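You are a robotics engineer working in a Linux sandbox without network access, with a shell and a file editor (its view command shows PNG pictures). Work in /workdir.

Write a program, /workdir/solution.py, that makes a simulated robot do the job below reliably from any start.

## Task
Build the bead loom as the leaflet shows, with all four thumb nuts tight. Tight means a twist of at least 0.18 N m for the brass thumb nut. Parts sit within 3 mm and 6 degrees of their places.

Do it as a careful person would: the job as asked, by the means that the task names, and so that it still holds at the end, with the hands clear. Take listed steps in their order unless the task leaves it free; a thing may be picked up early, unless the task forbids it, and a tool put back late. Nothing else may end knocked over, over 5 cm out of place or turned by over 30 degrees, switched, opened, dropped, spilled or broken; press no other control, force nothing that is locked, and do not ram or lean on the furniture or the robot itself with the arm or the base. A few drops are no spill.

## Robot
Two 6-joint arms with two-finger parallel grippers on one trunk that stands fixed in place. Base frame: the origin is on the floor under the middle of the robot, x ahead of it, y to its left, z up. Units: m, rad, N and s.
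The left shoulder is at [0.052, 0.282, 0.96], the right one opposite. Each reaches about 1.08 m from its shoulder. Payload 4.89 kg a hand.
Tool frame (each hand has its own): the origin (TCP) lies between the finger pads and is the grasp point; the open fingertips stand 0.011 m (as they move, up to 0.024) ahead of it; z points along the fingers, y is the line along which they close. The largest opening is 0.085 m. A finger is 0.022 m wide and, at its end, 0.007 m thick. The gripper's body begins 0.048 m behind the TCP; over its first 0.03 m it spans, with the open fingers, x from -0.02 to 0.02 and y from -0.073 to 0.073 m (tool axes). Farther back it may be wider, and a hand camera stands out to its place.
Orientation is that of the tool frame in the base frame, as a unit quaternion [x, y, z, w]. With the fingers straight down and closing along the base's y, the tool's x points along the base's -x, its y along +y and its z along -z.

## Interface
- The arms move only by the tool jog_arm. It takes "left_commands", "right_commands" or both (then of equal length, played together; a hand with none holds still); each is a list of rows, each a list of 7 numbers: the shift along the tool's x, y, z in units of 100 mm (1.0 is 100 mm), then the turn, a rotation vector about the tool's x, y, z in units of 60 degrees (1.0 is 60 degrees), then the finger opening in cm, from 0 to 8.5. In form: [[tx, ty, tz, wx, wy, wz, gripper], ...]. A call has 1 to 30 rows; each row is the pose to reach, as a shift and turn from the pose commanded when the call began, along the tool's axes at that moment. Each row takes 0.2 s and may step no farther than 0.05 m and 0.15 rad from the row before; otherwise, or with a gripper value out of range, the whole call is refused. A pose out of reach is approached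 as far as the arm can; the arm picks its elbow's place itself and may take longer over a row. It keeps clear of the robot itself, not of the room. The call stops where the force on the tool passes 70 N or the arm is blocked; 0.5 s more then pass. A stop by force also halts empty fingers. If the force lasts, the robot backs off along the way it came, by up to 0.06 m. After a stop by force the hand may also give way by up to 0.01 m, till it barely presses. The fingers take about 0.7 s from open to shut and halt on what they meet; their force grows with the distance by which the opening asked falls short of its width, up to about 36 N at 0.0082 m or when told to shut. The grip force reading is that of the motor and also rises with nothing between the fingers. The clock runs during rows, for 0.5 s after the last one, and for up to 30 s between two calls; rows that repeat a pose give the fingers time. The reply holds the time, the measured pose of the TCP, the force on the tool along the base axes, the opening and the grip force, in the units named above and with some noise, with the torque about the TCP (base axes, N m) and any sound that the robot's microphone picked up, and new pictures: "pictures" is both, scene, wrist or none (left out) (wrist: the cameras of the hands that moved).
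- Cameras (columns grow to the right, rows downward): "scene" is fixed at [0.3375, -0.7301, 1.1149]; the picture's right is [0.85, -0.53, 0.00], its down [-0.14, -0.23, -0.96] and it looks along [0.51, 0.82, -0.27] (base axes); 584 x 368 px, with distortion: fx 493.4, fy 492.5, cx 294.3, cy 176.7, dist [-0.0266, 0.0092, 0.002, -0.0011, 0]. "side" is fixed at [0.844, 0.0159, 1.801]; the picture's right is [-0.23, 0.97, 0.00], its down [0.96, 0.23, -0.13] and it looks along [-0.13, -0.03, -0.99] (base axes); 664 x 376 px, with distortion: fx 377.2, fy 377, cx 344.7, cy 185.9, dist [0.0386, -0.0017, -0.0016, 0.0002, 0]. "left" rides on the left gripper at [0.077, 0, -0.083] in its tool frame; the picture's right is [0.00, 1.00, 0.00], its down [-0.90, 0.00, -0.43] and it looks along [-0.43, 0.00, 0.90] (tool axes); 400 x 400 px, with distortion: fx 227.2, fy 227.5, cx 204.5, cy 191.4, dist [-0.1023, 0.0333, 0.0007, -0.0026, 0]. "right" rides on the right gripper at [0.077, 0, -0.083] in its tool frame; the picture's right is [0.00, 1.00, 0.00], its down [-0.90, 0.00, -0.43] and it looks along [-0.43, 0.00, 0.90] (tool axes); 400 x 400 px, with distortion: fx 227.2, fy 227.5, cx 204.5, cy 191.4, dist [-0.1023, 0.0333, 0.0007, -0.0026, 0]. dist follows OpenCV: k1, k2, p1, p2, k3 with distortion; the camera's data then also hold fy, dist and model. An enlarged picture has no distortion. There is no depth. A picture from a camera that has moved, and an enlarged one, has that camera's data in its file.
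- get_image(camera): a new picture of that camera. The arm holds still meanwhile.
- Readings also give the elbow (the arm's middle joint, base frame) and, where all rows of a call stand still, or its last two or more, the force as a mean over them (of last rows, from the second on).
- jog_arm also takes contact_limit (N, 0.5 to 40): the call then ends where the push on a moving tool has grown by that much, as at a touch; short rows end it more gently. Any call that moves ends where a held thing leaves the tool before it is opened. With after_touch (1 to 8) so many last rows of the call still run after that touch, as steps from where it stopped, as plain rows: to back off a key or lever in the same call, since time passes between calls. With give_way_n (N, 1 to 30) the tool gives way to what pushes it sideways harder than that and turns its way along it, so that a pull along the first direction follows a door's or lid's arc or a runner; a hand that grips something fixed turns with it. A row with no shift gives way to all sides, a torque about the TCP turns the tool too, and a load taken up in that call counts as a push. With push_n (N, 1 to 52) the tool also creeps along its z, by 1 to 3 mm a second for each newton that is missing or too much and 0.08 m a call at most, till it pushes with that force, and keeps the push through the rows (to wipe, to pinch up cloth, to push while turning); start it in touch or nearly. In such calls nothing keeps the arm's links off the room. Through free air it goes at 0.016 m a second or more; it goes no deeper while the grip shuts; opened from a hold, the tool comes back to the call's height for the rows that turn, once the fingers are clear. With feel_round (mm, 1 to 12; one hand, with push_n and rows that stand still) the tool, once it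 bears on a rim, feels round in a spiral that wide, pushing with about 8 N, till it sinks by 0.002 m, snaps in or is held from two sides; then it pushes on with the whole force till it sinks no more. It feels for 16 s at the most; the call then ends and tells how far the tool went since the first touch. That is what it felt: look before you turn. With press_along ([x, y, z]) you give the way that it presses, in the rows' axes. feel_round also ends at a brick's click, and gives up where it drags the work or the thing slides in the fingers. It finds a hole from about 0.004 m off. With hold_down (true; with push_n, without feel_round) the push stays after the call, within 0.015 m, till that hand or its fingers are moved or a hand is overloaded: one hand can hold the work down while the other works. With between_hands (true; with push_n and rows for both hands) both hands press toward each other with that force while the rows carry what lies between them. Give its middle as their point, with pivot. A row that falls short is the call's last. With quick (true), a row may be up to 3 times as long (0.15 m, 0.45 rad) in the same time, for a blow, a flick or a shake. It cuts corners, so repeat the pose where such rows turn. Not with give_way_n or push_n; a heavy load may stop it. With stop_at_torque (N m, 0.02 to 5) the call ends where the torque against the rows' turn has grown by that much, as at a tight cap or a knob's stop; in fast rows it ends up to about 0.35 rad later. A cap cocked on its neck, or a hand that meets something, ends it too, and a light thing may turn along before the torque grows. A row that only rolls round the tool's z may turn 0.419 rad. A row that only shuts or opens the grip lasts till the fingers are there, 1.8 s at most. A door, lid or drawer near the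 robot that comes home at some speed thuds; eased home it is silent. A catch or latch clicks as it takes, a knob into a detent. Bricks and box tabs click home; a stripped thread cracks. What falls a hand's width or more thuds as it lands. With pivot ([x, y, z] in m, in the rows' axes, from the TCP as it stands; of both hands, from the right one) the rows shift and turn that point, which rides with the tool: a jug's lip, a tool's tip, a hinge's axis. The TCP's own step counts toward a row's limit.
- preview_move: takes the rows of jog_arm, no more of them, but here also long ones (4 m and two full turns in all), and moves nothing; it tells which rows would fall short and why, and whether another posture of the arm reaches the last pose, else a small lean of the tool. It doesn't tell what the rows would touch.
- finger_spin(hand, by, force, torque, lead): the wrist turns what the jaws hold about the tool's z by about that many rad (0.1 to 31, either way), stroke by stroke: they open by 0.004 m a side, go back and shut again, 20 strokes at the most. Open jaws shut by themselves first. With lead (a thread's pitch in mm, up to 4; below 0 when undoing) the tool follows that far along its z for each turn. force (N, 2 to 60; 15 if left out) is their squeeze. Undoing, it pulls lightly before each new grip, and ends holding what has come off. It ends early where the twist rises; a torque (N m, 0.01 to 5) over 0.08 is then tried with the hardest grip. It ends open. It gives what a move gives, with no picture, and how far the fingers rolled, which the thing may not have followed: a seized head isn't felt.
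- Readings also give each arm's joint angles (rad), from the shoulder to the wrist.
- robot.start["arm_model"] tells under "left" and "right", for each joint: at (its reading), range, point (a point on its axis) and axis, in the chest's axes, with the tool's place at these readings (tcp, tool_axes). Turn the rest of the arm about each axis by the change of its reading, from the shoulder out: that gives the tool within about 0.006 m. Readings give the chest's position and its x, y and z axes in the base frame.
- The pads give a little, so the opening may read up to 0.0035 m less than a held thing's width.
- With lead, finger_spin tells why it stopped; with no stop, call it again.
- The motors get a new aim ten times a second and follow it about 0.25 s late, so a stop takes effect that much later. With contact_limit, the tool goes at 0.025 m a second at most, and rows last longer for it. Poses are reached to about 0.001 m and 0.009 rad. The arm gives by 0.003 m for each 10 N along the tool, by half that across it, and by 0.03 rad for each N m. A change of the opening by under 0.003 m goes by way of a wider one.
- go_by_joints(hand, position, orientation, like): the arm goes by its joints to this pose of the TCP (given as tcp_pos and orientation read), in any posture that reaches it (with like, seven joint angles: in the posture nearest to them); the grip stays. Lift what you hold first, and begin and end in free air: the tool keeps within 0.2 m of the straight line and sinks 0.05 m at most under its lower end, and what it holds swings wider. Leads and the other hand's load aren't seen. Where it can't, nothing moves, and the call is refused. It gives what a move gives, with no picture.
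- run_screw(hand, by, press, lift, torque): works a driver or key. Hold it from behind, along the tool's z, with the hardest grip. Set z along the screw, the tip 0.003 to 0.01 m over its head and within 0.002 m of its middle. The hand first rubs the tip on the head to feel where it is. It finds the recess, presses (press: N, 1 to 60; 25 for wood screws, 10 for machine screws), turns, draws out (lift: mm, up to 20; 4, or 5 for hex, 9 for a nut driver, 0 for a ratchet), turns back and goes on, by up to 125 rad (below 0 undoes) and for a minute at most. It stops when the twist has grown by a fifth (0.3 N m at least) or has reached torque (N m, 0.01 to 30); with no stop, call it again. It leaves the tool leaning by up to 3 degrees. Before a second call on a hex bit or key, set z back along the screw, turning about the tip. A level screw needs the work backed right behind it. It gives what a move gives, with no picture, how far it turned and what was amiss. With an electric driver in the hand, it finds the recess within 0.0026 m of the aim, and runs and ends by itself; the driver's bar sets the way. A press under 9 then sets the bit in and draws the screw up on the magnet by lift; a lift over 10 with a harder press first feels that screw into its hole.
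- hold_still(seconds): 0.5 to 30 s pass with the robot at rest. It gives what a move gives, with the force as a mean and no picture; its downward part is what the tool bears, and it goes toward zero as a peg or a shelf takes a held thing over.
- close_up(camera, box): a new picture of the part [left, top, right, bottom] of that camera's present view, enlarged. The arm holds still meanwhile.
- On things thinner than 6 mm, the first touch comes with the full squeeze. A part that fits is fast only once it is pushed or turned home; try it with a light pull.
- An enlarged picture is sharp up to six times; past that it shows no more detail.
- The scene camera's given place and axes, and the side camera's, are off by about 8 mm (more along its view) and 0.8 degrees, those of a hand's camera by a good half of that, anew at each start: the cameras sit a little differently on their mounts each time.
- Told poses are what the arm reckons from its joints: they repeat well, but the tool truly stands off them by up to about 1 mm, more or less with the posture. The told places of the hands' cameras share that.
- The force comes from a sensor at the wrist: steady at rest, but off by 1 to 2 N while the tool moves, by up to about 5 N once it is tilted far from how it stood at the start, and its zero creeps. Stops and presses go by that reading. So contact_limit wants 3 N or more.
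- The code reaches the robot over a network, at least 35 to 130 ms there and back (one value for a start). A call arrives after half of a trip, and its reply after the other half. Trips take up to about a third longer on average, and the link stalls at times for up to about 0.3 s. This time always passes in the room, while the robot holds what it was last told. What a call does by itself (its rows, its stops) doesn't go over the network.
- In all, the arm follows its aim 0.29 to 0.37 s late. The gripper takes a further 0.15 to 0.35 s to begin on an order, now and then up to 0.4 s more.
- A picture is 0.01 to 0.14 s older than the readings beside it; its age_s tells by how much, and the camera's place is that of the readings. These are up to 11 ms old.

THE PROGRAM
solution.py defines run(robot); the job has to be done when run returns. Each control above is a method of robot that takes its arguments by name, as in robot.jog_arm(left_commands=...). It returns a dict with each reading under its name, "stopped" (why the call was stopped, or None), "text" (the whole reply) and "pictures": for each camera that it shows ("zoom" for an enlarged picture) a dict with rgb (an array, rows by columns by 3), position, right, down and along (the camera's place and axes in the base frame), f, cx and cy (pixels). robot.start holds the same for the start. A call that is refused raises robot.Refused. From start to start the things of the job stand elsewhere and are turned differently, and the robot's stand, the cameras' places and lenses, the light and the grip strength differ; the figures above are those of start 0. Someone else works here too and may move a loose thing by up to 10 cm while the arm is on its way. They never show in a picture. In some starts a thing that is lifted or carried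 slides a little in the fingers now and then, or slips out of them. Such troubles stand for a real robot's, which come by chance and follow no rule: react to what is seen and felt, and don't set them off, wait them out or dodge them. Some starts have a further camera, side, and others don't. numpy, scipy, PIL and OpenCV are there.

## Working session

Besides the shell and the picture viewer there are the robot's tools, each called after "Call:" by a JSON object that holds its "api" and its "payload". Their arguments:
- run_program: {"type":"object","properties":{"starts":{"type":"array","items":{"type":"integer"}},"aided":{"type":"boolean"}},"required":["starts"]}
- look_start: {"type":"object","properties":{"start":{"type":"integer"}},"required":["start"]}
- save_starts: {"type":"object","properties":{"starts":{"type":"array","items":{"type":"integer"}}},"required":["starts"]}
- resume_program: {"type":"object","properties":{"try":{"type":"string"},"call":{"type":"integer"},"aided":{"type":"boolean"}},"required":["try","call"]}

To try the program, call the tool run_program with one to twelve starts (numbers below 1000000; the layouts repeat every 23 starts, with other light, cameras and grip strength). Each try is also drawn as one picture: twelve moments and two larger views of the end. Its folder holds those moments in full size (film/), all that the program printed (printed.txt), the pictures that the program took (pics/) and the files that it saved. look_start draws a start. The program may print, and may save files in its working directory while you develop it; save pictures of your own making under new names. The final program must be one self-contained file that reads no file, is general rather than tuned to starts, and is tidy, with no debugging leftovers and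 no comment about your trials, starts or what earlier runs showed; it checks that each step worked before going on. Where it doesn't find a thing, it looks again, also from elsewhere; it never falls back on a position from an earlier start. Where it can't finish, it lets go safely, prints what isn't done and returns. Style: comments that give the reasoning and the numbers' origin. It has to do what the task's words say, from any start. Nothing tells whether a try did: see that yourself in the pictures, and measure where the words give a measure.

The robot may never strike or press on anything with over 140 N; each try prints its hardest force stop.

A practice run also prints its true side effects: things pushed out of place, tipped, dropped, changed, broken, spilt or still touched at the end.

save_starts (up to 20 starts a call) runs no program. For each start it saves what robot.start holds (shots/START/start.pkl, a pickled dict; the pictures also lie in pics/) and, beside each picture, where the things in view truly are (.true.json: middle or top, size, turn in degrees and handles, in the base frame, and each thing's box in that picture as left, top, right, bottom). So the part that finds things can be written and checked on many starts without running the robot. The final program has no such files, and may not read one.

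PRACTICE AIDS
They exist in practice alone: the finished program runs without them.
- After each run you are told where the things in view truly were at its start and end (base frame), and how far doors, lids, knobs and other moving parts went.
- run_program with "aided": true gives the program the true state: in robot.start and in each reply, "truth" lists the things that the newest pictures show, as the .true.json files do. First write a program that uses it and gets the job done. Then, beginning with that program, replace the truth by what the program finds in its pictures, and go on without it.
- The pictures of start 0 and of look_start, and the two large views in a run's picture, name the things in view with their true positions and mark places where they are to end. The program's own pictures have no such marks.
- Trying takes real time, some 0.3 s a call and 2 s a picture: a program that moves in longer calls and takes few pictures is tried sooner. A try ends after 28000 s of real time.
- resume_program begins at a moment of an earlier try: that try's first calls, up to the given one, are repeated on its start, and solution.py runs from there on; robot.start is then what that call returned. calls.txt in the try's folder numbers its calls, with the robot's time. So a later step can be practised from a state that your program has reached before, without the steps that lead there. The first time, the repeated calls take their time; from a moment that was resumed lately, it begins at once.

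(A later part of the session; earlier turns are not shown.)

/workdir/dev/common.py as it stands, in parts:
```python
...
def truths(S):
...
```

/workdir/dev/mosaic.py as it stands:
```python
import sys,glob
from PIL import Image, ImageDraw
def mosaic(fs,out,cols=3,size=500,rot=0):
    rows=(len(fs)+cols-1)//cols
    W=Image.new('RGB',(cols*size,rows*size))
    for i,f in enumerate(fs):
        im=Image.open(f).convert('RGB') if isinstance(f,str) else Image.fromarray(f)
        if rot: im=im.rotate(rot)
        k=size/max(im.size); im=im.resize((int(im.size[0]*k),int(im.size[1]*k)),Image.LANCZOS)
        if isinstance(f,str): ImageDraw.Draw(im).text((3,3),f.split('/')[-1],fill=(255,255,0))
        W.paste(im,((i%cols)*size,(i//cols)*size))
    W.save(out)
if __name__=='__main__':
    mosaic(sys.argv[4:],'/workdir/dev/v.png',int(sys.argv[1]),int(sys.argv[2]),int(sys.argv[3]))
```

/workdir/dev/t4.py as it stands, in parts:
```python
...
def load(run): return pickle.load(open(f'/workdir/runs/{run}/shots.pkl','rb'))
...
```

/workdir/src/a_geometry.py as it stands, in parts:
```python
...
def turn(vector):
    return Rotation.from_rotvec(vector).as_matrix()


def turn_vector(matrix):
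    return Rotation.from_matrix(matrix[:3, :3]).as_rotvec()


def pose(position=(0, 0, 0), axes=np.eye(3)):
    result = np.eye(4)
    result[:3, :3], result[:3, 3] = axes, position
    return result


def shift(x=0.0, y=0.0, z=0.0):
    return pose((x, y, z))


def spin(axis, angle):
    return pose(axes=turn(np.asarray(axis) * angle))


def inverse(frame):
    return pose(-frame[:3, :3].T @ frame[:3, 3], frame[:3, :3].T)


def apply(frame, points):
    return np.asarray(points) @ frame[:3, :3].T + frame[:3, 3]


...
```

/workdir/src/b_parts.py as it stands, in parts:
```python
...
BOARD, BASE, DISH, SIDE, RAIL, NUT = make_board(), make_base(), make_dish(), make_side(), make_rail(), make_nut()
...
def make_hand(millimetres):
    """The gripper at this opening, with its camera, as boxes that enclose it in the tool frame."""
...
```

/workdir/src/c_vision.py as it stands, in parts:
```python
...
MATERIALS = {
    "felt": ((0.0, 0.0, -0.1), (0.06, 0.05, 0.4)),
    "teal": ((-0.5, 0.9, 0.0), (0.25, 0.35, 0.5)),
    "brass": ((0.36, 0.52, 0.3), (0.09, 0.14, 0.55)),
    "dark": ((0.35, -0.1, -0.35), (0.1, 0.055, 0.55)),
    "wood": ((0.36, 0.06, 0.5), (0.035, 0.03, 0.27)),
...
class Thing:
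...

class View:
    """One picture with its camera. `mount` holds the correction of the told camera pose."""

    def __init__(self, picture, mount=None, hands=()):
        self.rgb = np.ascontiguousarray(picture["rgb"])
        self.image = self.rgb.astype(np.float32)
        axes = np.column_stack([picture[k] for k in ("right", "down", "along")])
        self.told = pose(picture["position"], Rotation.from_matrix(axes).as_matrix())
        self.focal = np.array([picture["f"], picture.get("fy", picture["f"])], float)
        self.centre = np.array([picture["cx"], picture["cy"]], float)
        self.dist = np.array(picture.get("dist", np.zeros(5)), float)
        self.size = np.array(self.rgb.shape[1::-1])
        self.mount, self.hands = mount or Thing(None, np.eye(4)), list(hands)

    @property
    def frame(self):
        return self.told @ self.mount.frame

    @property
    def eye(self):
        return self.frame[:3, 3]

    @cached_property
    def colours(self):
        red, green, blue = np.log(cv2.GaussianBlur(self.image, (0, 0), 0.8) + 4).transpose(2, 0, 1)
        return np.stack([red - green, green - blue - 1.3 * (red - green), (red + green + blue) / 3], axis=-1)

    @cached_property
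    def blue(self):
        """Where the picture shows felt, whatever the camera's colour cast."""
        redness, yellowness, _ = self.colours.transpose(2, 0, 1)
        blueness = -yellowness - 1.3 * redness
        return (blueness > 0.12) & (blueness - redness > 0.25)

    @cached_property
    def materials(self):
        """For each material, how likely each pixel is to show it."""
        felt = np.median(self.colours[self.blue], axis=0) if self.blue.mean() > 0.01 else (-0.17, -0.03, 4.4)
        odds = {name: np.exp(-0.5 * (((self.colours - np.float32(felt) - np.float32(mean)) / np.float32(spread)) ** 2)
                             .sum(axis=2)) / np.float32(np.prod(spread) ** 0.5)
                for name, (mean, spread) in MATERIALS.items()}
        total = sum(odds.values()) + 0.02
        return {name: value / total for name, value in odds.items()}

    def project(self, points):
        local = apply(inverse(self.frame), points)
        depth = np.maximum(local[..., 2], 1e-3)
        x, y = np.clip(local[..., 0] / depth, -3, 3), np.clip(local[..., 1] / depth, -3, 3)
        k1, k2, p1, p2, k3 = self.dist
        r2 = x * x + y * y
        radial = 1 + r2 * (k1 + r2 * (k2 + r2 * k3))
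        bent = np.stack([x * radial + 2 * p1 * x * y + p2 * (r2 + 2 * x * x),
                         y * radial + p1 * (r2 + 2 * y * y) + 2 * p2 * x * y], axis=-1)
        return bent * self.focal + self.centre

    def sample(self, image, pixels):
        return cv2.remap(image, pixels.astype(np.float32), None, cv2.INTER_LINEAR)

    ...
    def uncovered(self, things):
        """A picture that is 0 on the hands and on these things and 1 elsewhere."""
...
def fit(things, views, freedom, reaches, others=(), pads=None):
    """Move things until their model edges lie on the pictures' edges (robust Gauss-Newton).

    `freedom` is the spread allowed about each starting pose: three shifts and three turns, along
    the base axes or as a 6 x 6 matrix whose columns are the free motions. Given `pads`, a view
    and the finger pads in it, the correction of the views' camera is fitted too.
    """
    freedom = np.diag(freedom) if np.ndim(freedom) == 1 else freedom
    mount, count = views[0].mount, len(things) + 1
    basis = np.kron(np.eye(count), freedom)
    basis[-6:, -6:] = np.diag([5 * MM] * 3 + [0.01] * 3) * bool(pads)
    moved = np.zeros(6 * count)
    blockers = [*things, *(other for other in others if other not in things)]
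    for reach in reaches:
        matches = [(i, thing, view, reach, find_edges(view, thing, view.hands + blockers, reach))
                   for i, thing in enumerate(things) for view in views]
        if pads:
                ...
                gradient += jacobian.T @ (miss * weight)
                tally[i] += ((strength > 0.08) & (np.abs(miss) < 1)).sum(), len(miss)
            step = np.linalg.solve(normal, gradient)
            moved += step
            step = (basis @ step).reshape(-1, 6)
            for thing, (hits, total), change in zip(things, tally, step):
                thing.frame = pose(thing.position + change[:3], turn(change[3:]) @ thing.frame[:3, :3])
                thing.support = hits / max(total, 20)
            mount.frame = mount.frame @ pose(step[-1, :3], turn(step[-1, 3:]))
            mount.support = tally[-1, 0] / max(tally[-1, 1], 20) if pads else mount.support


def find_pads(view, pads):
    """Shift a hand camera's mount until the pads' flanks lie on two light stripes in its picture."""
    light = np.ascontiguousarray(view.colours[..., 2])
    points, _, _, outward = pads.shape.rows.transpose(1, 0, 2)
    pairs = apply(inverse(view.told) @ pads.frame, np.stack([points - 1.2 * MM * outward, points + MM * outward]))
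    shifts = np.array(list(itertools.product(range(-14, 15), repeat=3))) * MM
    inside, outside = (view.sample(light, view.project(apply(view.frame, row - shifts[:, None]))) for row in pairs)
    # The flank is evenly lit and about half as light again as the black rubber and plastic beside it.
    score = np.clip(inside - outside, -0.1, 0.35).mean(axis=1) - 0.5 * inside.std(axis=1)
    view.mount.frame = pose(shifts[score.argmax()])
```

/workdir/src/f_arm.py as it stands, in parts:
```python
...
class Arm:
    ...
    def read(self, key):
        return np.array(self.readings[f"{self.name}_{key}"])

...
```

View /workdir/dev/scenes.png

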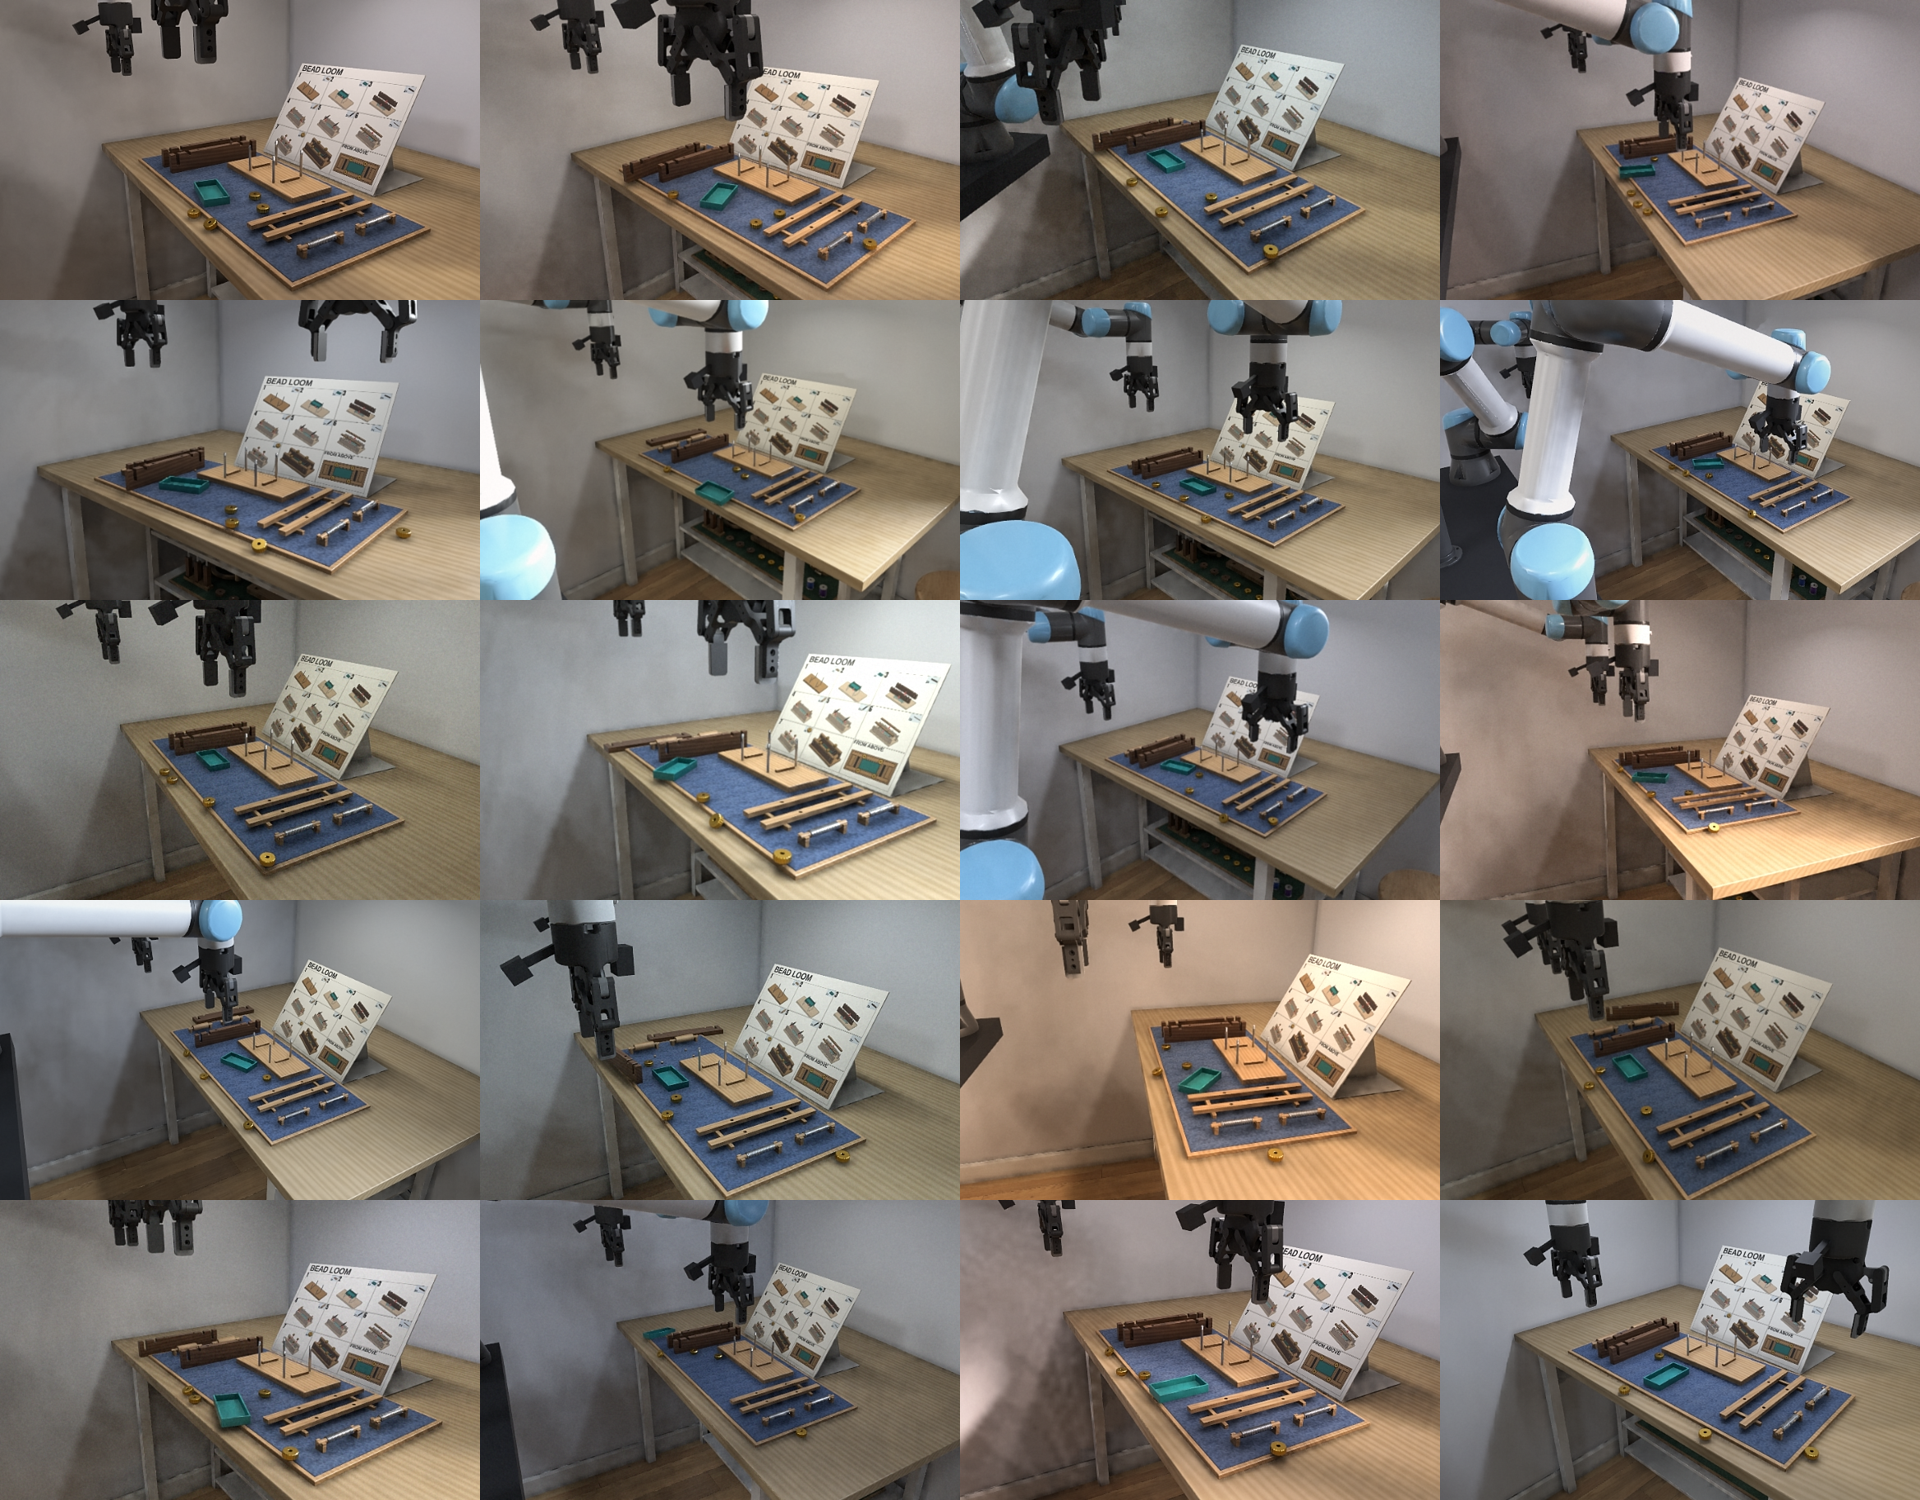

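```bash
cd /workdir/dev; cat > t10.py <<'E'
from common import *
S=pickle.load(open('/workdir/runs/012_start9/shots.pkl','rb'))
S2=pickle.load(open('/workdir/runs/012_start7/shots.pkl','rb'))
mosaic([s['pic']['rgb'] for s in S+S2],'/workdir/dev/v.png',5,400)
E
python3 t10.py
```

```text
(no output)
```

View /workdir/dev/v.png

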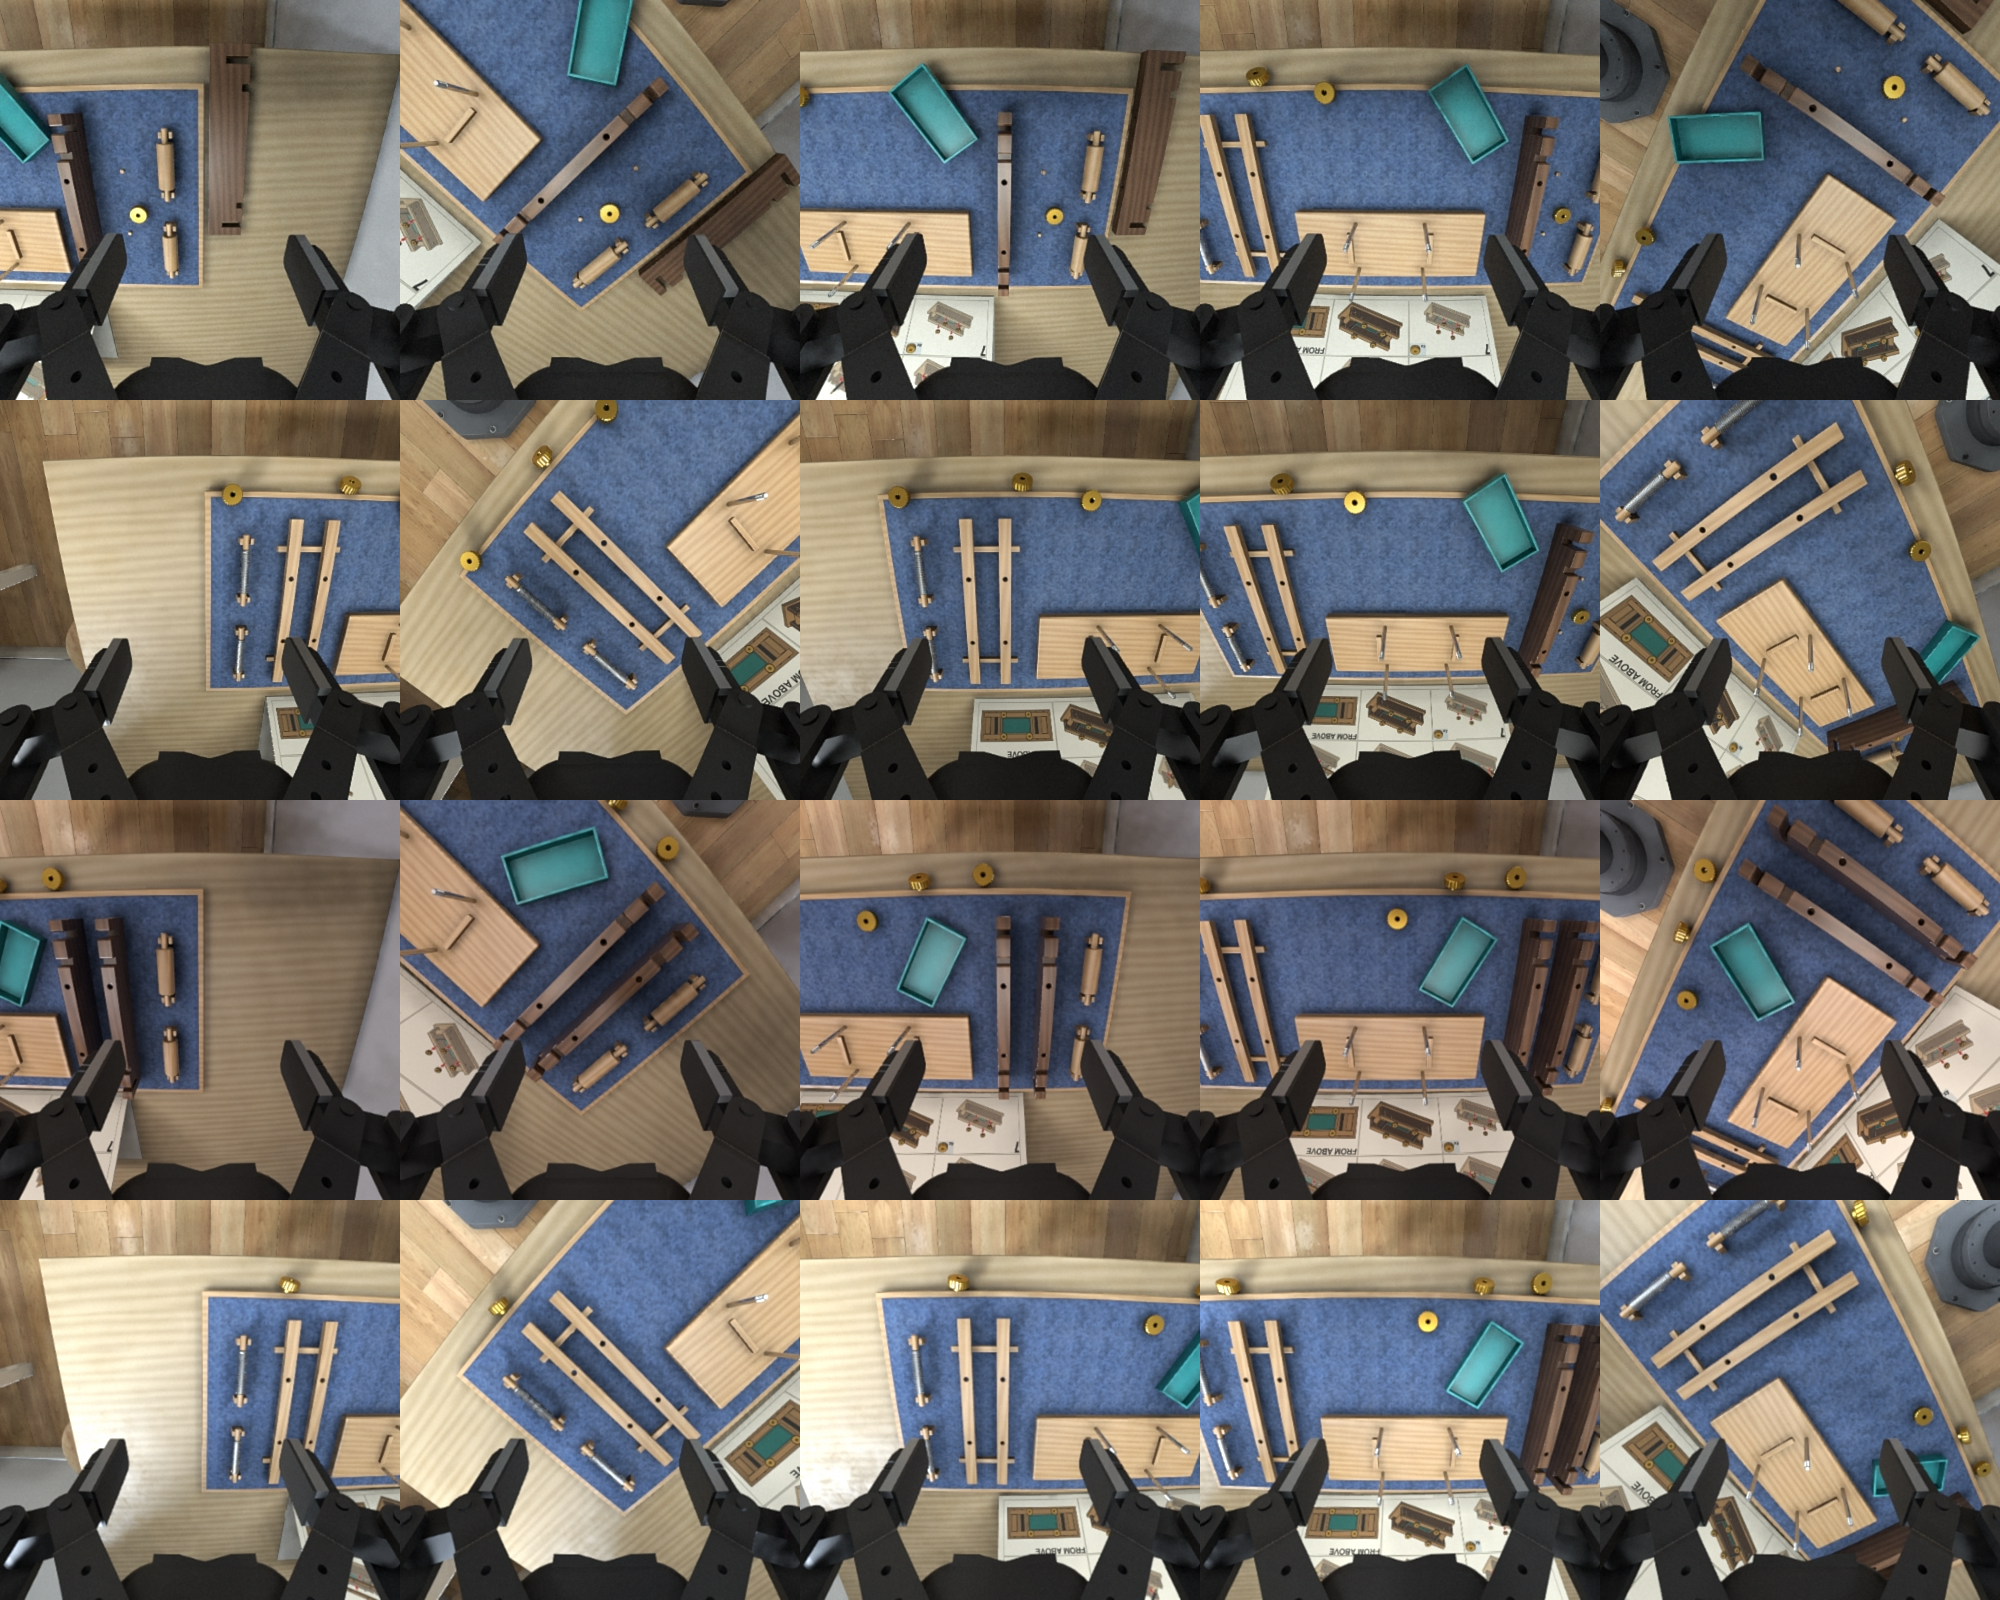

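```bash
cd /workdir; cat > src/d_search.py <<'E'


# ---------------------------------------------------------------- finding things
class Plan:
    """A plan view: a grid about the origin of a level frame, filled in from pictures."""

    def __init__(self, frame, half_size, cell):
        self.frame, self.cell = frame, cell
        x, y = np.meshgrid(*(np.arange(-half, half + cell / 2, cell) for half in half_size))
        self.points = apply(frame, np.stack([x, y, 0 * x], axis=-1))

    def gather(self, views, pictures, masks, height):
        """The mean of what the pictures show this high above each cell."""
        total, count = 0, 0
        for view, picture, mask in zip(views, pictures, masks):
            pixels = view.project(self.points + np.multiply.outer(height, Z))
            total, count = total + view.sample(picture * mask, pixels), count + view.sample(mask, pixels)
        return total / np.maximum(count, 1)

    def rectangles(self, image, size, halo, count):
        """Scores and frames of the rectangles that best fill with the image and have none around them."""
        half = np.array(size) / 2
        ticks = np.arange(-(reach := int(np.hypot(*(half + halo)) / self.cell)), reach + 1) * self.cell
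        offsets = np.stack([*np.meshgrid(ticks, ticks), np.zeros((len(ticks),) * 2)], axis=-1)
        yaws = np.linspace(0, np.pi, int(np.pi * half.max() / (2 * self.cell)) if size[0] > size[1] else 1, False)
        scores = []
        for yaw in yaws:
            outside = (np.abs(offsets @ turn(yaw * Z))[..., :2] - half).max(axis=2)
            inner, ring = np.clip(0.5 - outside / self.cell, 0, 1), (outside > self.cell / 2) & (outside < halo)
            kernel = np.float32(inner / inner.sum() - ring / ring.sum())
            scores.append(cv2.filter2D(image, -1, kernel, borderType=cv2.BORDER_CONSTANT))
        score, best = np.max(scores, axis=0), np.argmax(scores, axis=0)
        found = []
        for _ in range(count):
            cell = np.unravel_index(score.argmax(), score.shape)
            frame = pose(self.points[cell], self.frame[:3, :3] @ turn(yaws[best[cell]] * Z))
            found.append((score[cell], frame))
            score[(np.abs(apply(inverse(frame), self.points)[..., :2]) < half + halo).all(axis=2)] = 0
        return found


def find_board(views, heights):
    """The board, with its x pointing away from the robot, from the patch of felt; None if there is none."""
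    plan, masks = Plan(shift(x=0.6), (0.7, 1.1), 0.01), [view.uncovered([]) for view in views]
    felt = [np.float32(view.blue) for view in views]
    options = []
    for height in heights:
        (score, frame), = plan.rectangles(plan.gather(views, felt, masks, height), (0.703, 0.314), 0.04, 1)
        options.append((score, shift(z=height) @ frame @ spin(Z, np.pi / 2)))
    score, frame = max(options, key=lambda option: option[0])
    board = Thing(BOARD, frame if frame[:2, 0] @ frame[:2, 3] > 0 else frame @ spin(Z, np.pi))
    board.support = score
    return board if score > 0.15 else None
E
cd dev; cat > t11.py <<'E'
from common import *
import json
for n in range(20):
    st=pickle.load(open(f'/workdir/shots/{n}/start.pkl','rb'))
    V=[]
    for h,p in st['pictures'].items():
        hands=[Thing(make_hand(85),pose(st[a+'_tcp_pos'],Rotation.from_quat(st[a+'_orientation']).as_matrix())) for a in('left','right')]
        V.append(View(p,None,hands))
    T=[t for f in glob.glob(f'/workdir/shots/{n}/**/*.true.json',recursive=True) for t in (lambda j:j if isinstance(j,list) else j.get('things',j))(json.load(open(f)))]
    b0,_=truths([dict(truth=T)])
    t0=time.time(); b=find_board(V,np.arange(0.69,0.82,0.015)); t1=time.time()
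    b2=find_board([v for v,h in zip(V,st['pictures']) if h!='side'],np.arange(0.69,0.82,0.015))
    print(n,list(st['pictures']),*[(round(float(x.support),2),(x.position-b0.position)*1000,round(np.degrees(turn_vector(inverse(b0.frame)@x.frame))[2],1)) for x in(b,b2)],'%.1f'%(t1-t0))
E
python3 t11.py
```

```text
0 ['scene', 'right', 'left', 'side'] (0.43, array([ 0., -5.,  0.]), np.float64(-1.6)) (0.37, array([ 0., -5.,  0.]), np.float64(1.6)) 0.9
1 ['scene', 'right', 'left', 'side'] (0.4, array([-8., -1.,  0.]), np.float64(1.6)) (0.37, array([ 22.,  -1., -30.]), np.float64(1.6)) 0.9
2 ['scene', 'right', 'left', 'side'] (0.45, array([  4.53,   0.47, -15.  ]), np.float64(-0.8)) (0.41, array([  4.53,   0.47, -30.  ]), np.float64(-0.8)) 0.9
3 ['scene', 'right', 'left', 'side'] (0.48, array([0., 5., 0.]), np.float64(1.6)) (0.43, array([0., 5., 0.]), np.float64(-1.6)) 0.9
4 ['scene', 'right', 'left', 'side'] (0.48, array([ 0., -5.,  0.]), np.float64(1.6)) (0.42, array([-10.,  -5.,   0.]), np.float64(1.6)) 0.9
5 ['scene', 'right', 'left', 'side'] (0.51, array([0., 5., 0.]), np.float64(1.6)) (0.48, array([ 20.,  -5., -30.]), np.float64(1.6)) 0.9
6 ['scene', 'right', 'left', 'side'] (0.44, array([ 0., -5.,  0.]), np.float64(1.6)) (0.41, array([-610.,  -15.,  -60.]), np.float64(-24.5)) 0.9
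7 ['scene', 'right', 'left', 'side'] (0.49, array([  0.,  -5., -15.]), np.float64(1.6)) (0.44, array([ 10.,  -5., -15.]), np.float64(1.6)) 0.9
8 ['scene', 'right', 'left', 'side'] (0.47, array([ 0., -5.,  0.]), np.float64(1.6)) (0.43, array([-10.,  -5.,   0.]), np.float64(1.6)) 0.9
9 ['scene', 'right', 'left', 'side'] (0.53, array([ 10.,   5., -15.]), np.float64(1.6)) (0.5, array([ 10.,   5., -15.]), np.float64(1.6)) 0.9
10 ['scene', 'right', 'left', 'side'] (0.46, array([ 0., -5.,  0.]), np.float64(1.6)) (0.42, array([-10.,   5.,   0.]), np.float64(1.6)) 0.9
11 ['scene', 'right', 'left', 'side'] (0.34, array([ 10.,  -5., -15.]), np.float64(1.6)) (0.3, array([ 20.,  -5., -30.]), np.float64(1.6)) 0.9
12 ['scene', 'right', 'left', 'side'] (0.5, array([-10.,   5.,  15.]), np.float64(1.6)) (0.47, array([ 0., -5., 15.]), np.float64(-1.6)) 0.9
13 ['scene', 'right', 'left', 'side'] (0.55, array([ 10.,   5., -15.]), np.float64(-1.6)) (0.54, array([ 10.,  -5., -15.]), np.float64(-1.6)) 0.9
14 ['scene', 'right', 'left', 'side'] (0.33, array([ 0., -5.,  0.]), np.float64(1.6)) (0.27, array([ 10.,  -5., -15.]), np.float64(1.6)) 0.9
15 ['scene', 'right', 'left', 'side'] (0.48, array([  0.,   5., -15.]), np.float64(-1.6)) (0.46, array([ 10.,   5., -15.]), np.float64(1.6)) 0.9
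16 ['scene', 'right', 'left', 'side'] (0.53, array([0., 5., 0.]), np.float64(1.6)) (0.49, array([ 0., -5.,  0.]), np.float64(1.6)) 0.9
17 ['scene', 'right', 'left', 'side'] (0.49, array([10., -5.,  0.]), np.float64(-1.6)) (0.48, array([ 0., -5.,  0.]), np.float64(1.6)) 0.9
18 ['scene', 'right', 'left', 'side'] (0.46, array([-10.,  -5.,  15.]), np.float64(-1.6)) (0.44, array([ 10.,  -5., -15.]), np.float64(1.6)) 0.9
19 ['scene', 'right', 'left', 'side'] (0.48, array([-10.,  -5.,   0.]), np.float64(1.6)) (0.47, array([ 0., -5.,  0.]), np.float64(1.6)) 0.9
```

```bash
cd /workdir; python3 - <<'E'
import re
p='src/d_search.py'; s=open(p).read()
s=s.replace("""        yaws = np.linspace(0, np.pi, int(np.pi * half.max() / (2 * self.cell)) if size[0] > size[1] else 1, False)
""","""        yaws = np.linspace(0, np.pi, 4 * int(0.4 * half[0] / self.cell) if size[0] > size[1] else 1, False)
""")
open(p,'w').write(s)
E
cd dev; cat > t12.py <<'E'
from common import *
ims=[]
for n in (5,6,7,10,11,14,2,17):
    st=pickle.load(open(f'/workdir/shots/{n}/start.pkl','rb'))
    v=View(st['pictures']['scene'])
    redness, yellowness, _ = v.colours.transpose(2, 0, 1)
    blueness = -yellowness - 1.3 * redness
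    im=v.rgb.copy(); im[v.blue]=(255,0,0); im[v.blue&(blueness+0.6*redness>0.02)]=(0,255,0)
    ims.append(im)
mosaic(ims,'/workdir/dev/v.png',4,480)
E
python3 t12.py
```

```text
(no output)
```

View /workdir/dev/v.png

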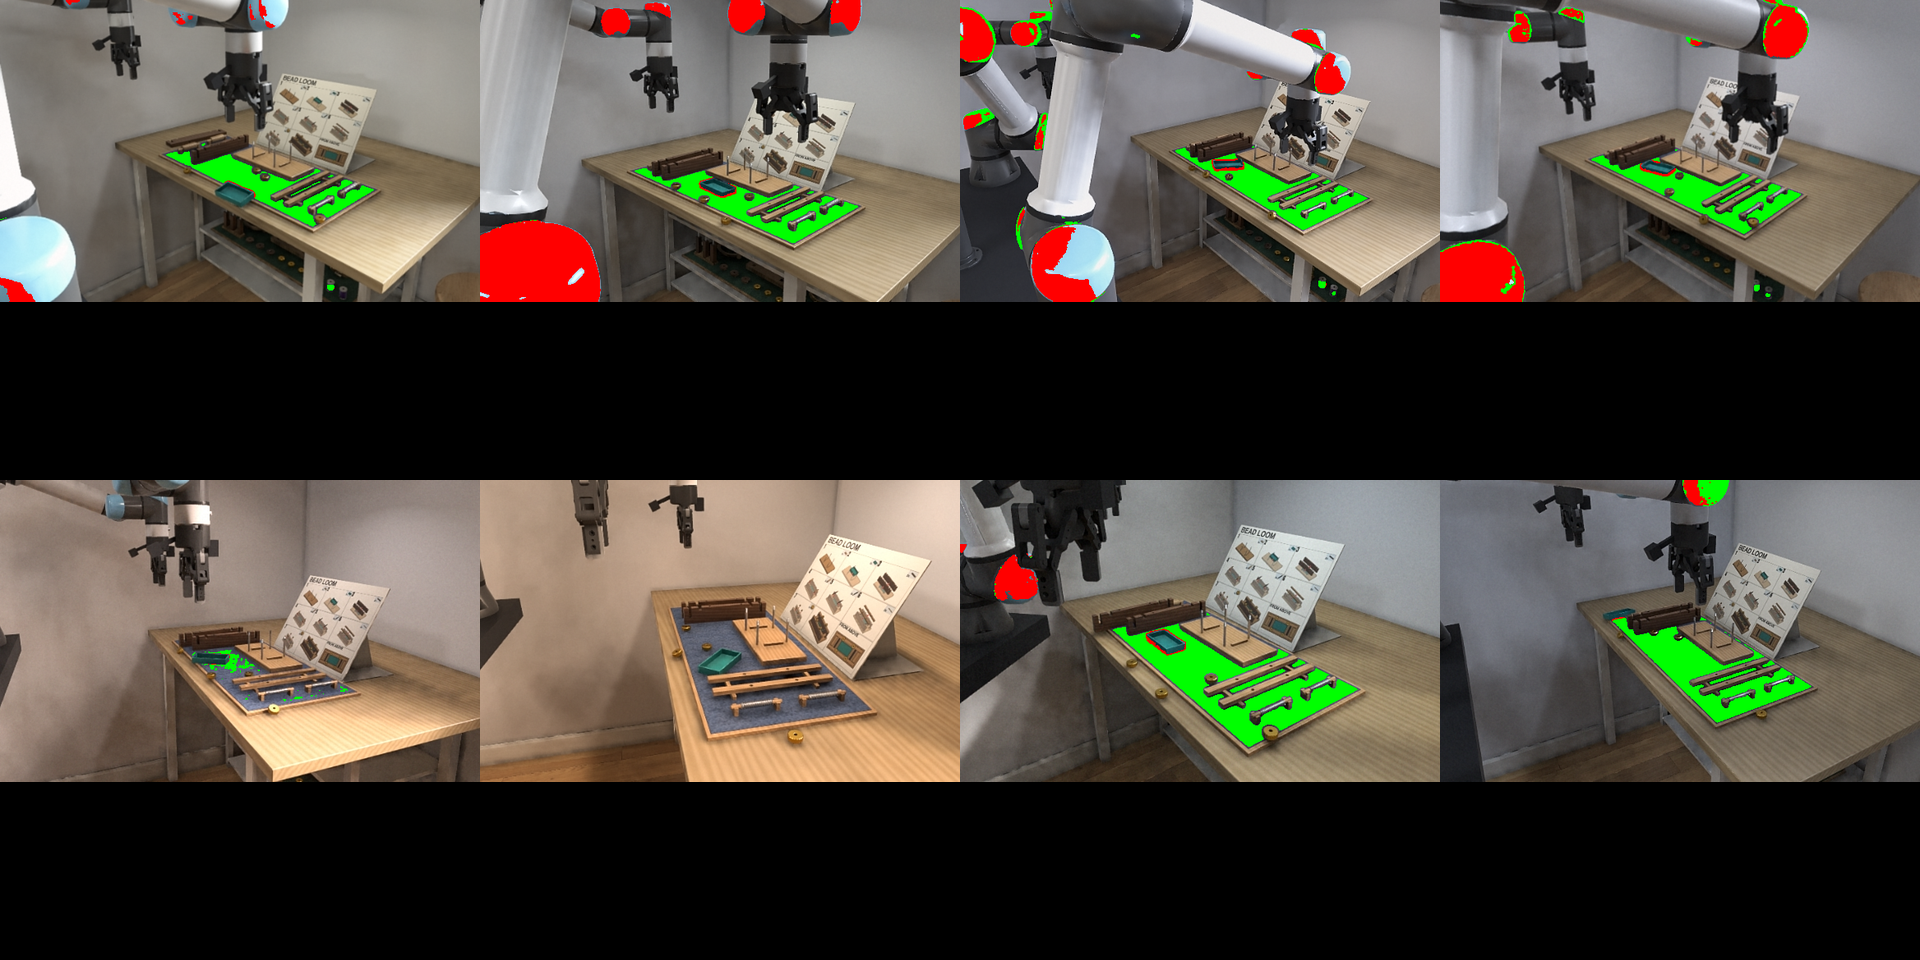

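```bash
cd /workdir; python3 - <<'E'
p='src/c_vision.py'; s=open(p).read()
a=s.index('    @cached_property\n    def blue(self):'); b=s.index('    def project(self, points):')
s=s[:a]+'''    @cached_property
    def blueness(self):
        """About 0.5 higher on felt than on wood, and 0.2 higher than on grey, teal or the arms' light blue."""
        return -self.colours[..., 0] - self.colours[..., 1]

    @cached_property
    def materials(self):
        """For each material, how likely each pixel is to show it."""
        colours = self.colours - self.camera.felt
        felt = np.abs(colours[..., :2]).sum(axis=2) < 0.1
        if felt.mean() > 0.01:
            colours[..., 2] -= np.median(colours[felt, 2])
        odds = {name: np.exp(-0.5 * (((colours - np.float32(mean)) / np.float32(spread)) ** 2).sum(axis=2))
                / np.float32(np.prod(spread) ** 0.5) for name, (mean, spread) in MATERIALS.items()}
        total = sum(odds.values()) + 0.02
        return {name: value / total for name, value in odds.items()}

'''+s[b:]
s=s.replace('''class View:
    """One picture with its camera. `mount` holds the correction of the told camera pose."""

    def __init__(self, picture, mount=None, hands=()):''','''class Camera:
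    """What is learnt of a camera: the correction of its told pose, and the colour that felt has in it."""

    def __init__(self):
        self.frame, self.felt = np.eye(4), None


class View:
    def __init__(self, picture, camera=None, hands=()):''')
s=s.replace("self.mount, self.hands = mount or Thing(None, np.eye(4)), list(hands)","self.camera, self.hands = camera or Camera(), list(hands)")
s=s.replace("self.told @ self.mount.frame","self.told @ self.camera.frame")
s=s.replace("mount, count = views[0].mount, len(things) + 1","camera, count = views[0].camera, len(things) + 1")
s=s.replace("""            mount.frame = mount.frame @ pose(step[-1, :3], turn(step[-1, 3:]))
            mount.support = tally[-1, 0] / max(tally[-1, 1], 20) if pads else mount.support
""","""            camera.frame = camera.frame @ pose(step[-1, :3], turn(step[-1, 3:]))
""")
s=s.replace("view.mount.frame = pose(shifts[score.argmax()])","view.camera.frame = pose(shifts[score.argmax()])")
open(p,'w').write(s)
p='src/d_search.py'; s=open(p).read()
s=s.replace("felt = [np.float32(view.blue) for view in views]","felt = [np.clip((view.blueness - np.percentile(view.blueness, 20) - 0.3) / 0.15, 0, 1) for view in views]")
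open(p,'w').write(s)
E
cd dev; python3 t11.py; cat > t12.py <<'E'
from common import *
ims=[]
for n in (6,11,14,2,17):
    st=pickle.load(open(f'/workdir/shots/{n}/start.pkl','rb'))
    for h in st['pictures']:
        view=View(st['pictures'][h])
        m=np.clip((view.blueness - np.percentile(view.blueness, 20) - 0.3) / 0.15, 0, 1)[...,None]
        ims.append(np.uint8(view.rgb*(1-m)+m*[0,255,0]))
mosaic(ims,'/workdir/dev/v.png',8,240)
E
python3 t12.py
```

```text
0 ['scene', 'right', 'left', 'side'] (0.43, array([ 0., -5.,  0.]), np.float64(-0.0)) (0.38, array([ 0., -5.,  0.]), np.float64(-0.0)) 1.0
1 ['scene', 'right', 'left', 'side'] (0.42, array([-8., -1.,  0.]), np.float64(-0.0)) (0.37, array([ 22.,  -1., -30.]), np.float64(-0.0)) 0.9
2 ['scene', 'right', 'left', 'side'] (0.4, array([  4.53,   0.47, -15.  ]), np.float64(-0.0)) (0.33, array([  4.53,   0.47, -15.  ]), np.float64(-0.0)) 0.9
3 ['scene', 'right', 'left', 'side'] (0.43, array([0., 5., 0.]), np.float64(-0.0)) (0.39, array([0., 5., 0.]), np.float64(-0.0)) 0.9
4 ['scene', 'right', 'left', 'side'] (0.38, array([ 0., -5.,  0.]), np.float64(-0.0)) (0.33, array([-10.,  -5.,   0.]), np.float64(-0.0)) 0.9
5 ['scene', 'right', 'left', 'side'] (0.41, array([ 10.,  -5., -15.]), np.float64(-0.0)) (0.37, array([ 20.,  -5., -30.]), np.float64(-0.0)) 0.9
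6 ['scene', 'right', 'left', 'side'] (0.32, array([ 0., -5.,  0.]), np.float64(-0.0)) (0.3, array([ 0., -5.,  0.]), np.float64(-0.0)) 0.9
7 ['scene', 'right', 'left', 'side'] (0.37, array([ 0., -5.,  0.]), np.float64(-0.0)) (0.27, array([ 30., -15., -30.]), np.float64(-0.0)) 0.9
8 ['scene', 'right', 'left', 'side'] (0.42, array([ 10.,   5., -15.]), np.float64(-0.0)) (0.39, array([ 10.,  -5., -15.]), np.float64(-0.0)) 0.9
9 ['scene', 'right', 'left', 'side'] (0.43, array([ 10.,   5., -15.]), np.float64(-0.0)) (0.36, array([ 10.,   5., -15.]), np.float64(-0.0)) 0.9
10 ['scene', 'right', 'left', 'side'] (0.37, array([ 10.,  -5., -15.]), np.float64(-0.0)) (0.34, array([ 10.,   5., -15.]), np.float64(-0.0)) 0.9
11 ['scene', 'right', 'left', 'side'] (0.37, array([ 10.,  -5., -15.]), np.float64(-0.0)) (0.33, array([ 10.,  -5., -15.]), np.float64(-0.0)) 0.9
12 ['scene', 'right', 'left', 'side'] (0.42, array([-10.,   5.,  15.]), np.float64(-0.0)) (0.39, array([-10.,  -5.,  15.]), np.float64(-0.0)) 0.9
13 ['scene', 'right', 'left', 'side'] (0.43, array([ 10.,   5., -15.]), np.float64(-0.0)) (0.42, array([ 10.,  -5., -15.]), np.float64(-0.0)) 0.9
14 ['scene', 'right', 'left', 'side'] (0.39, array([ 0., -5.,  0.]), np.float64(-0.0)) (0.37, array([ 0., -5.,  0.]), np.float64(-0.0)) 0.9
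15 ['scene', 'right', 'left', 'side'] (0.48, array([ 10.,   5., -15.]), np.float64(-0.0)) (0.46, array([ 10.,   5., -15.]), np.float64(-0.0)) 0.9
16 ['scene', 'right', 'left', 'side'] (0.45, array([0., 5., 0.]), np.float64(-0.0)) (0.42, array([ 0., -5.,  0.]), np.float64(-0.0)) 0.9
17 ['scene', 'right', 'left', 'side'] (0.43, array([10., -5.,  0.]), np.float64(-0.0)) (0.41, array([ 0., -5.,  0.]), np.float64(-0.0)) 0.9
18 ['scene', 'right', 'left', 'side'] (0.39, array([ 10.,  -5., -15.]), np.float64(-0.0)) (0.37, array([ 10.,   5., -15.]), np.float64(-0.0)) 0.9
19 ['scene', 'right', 'left', 'side'] (0.42, array([ 0., -5.,  0.]), np.float64(-0.0)) (0.39, array([ 0., -5.,  0.]), np.float64(-0.0)) 0.9
```

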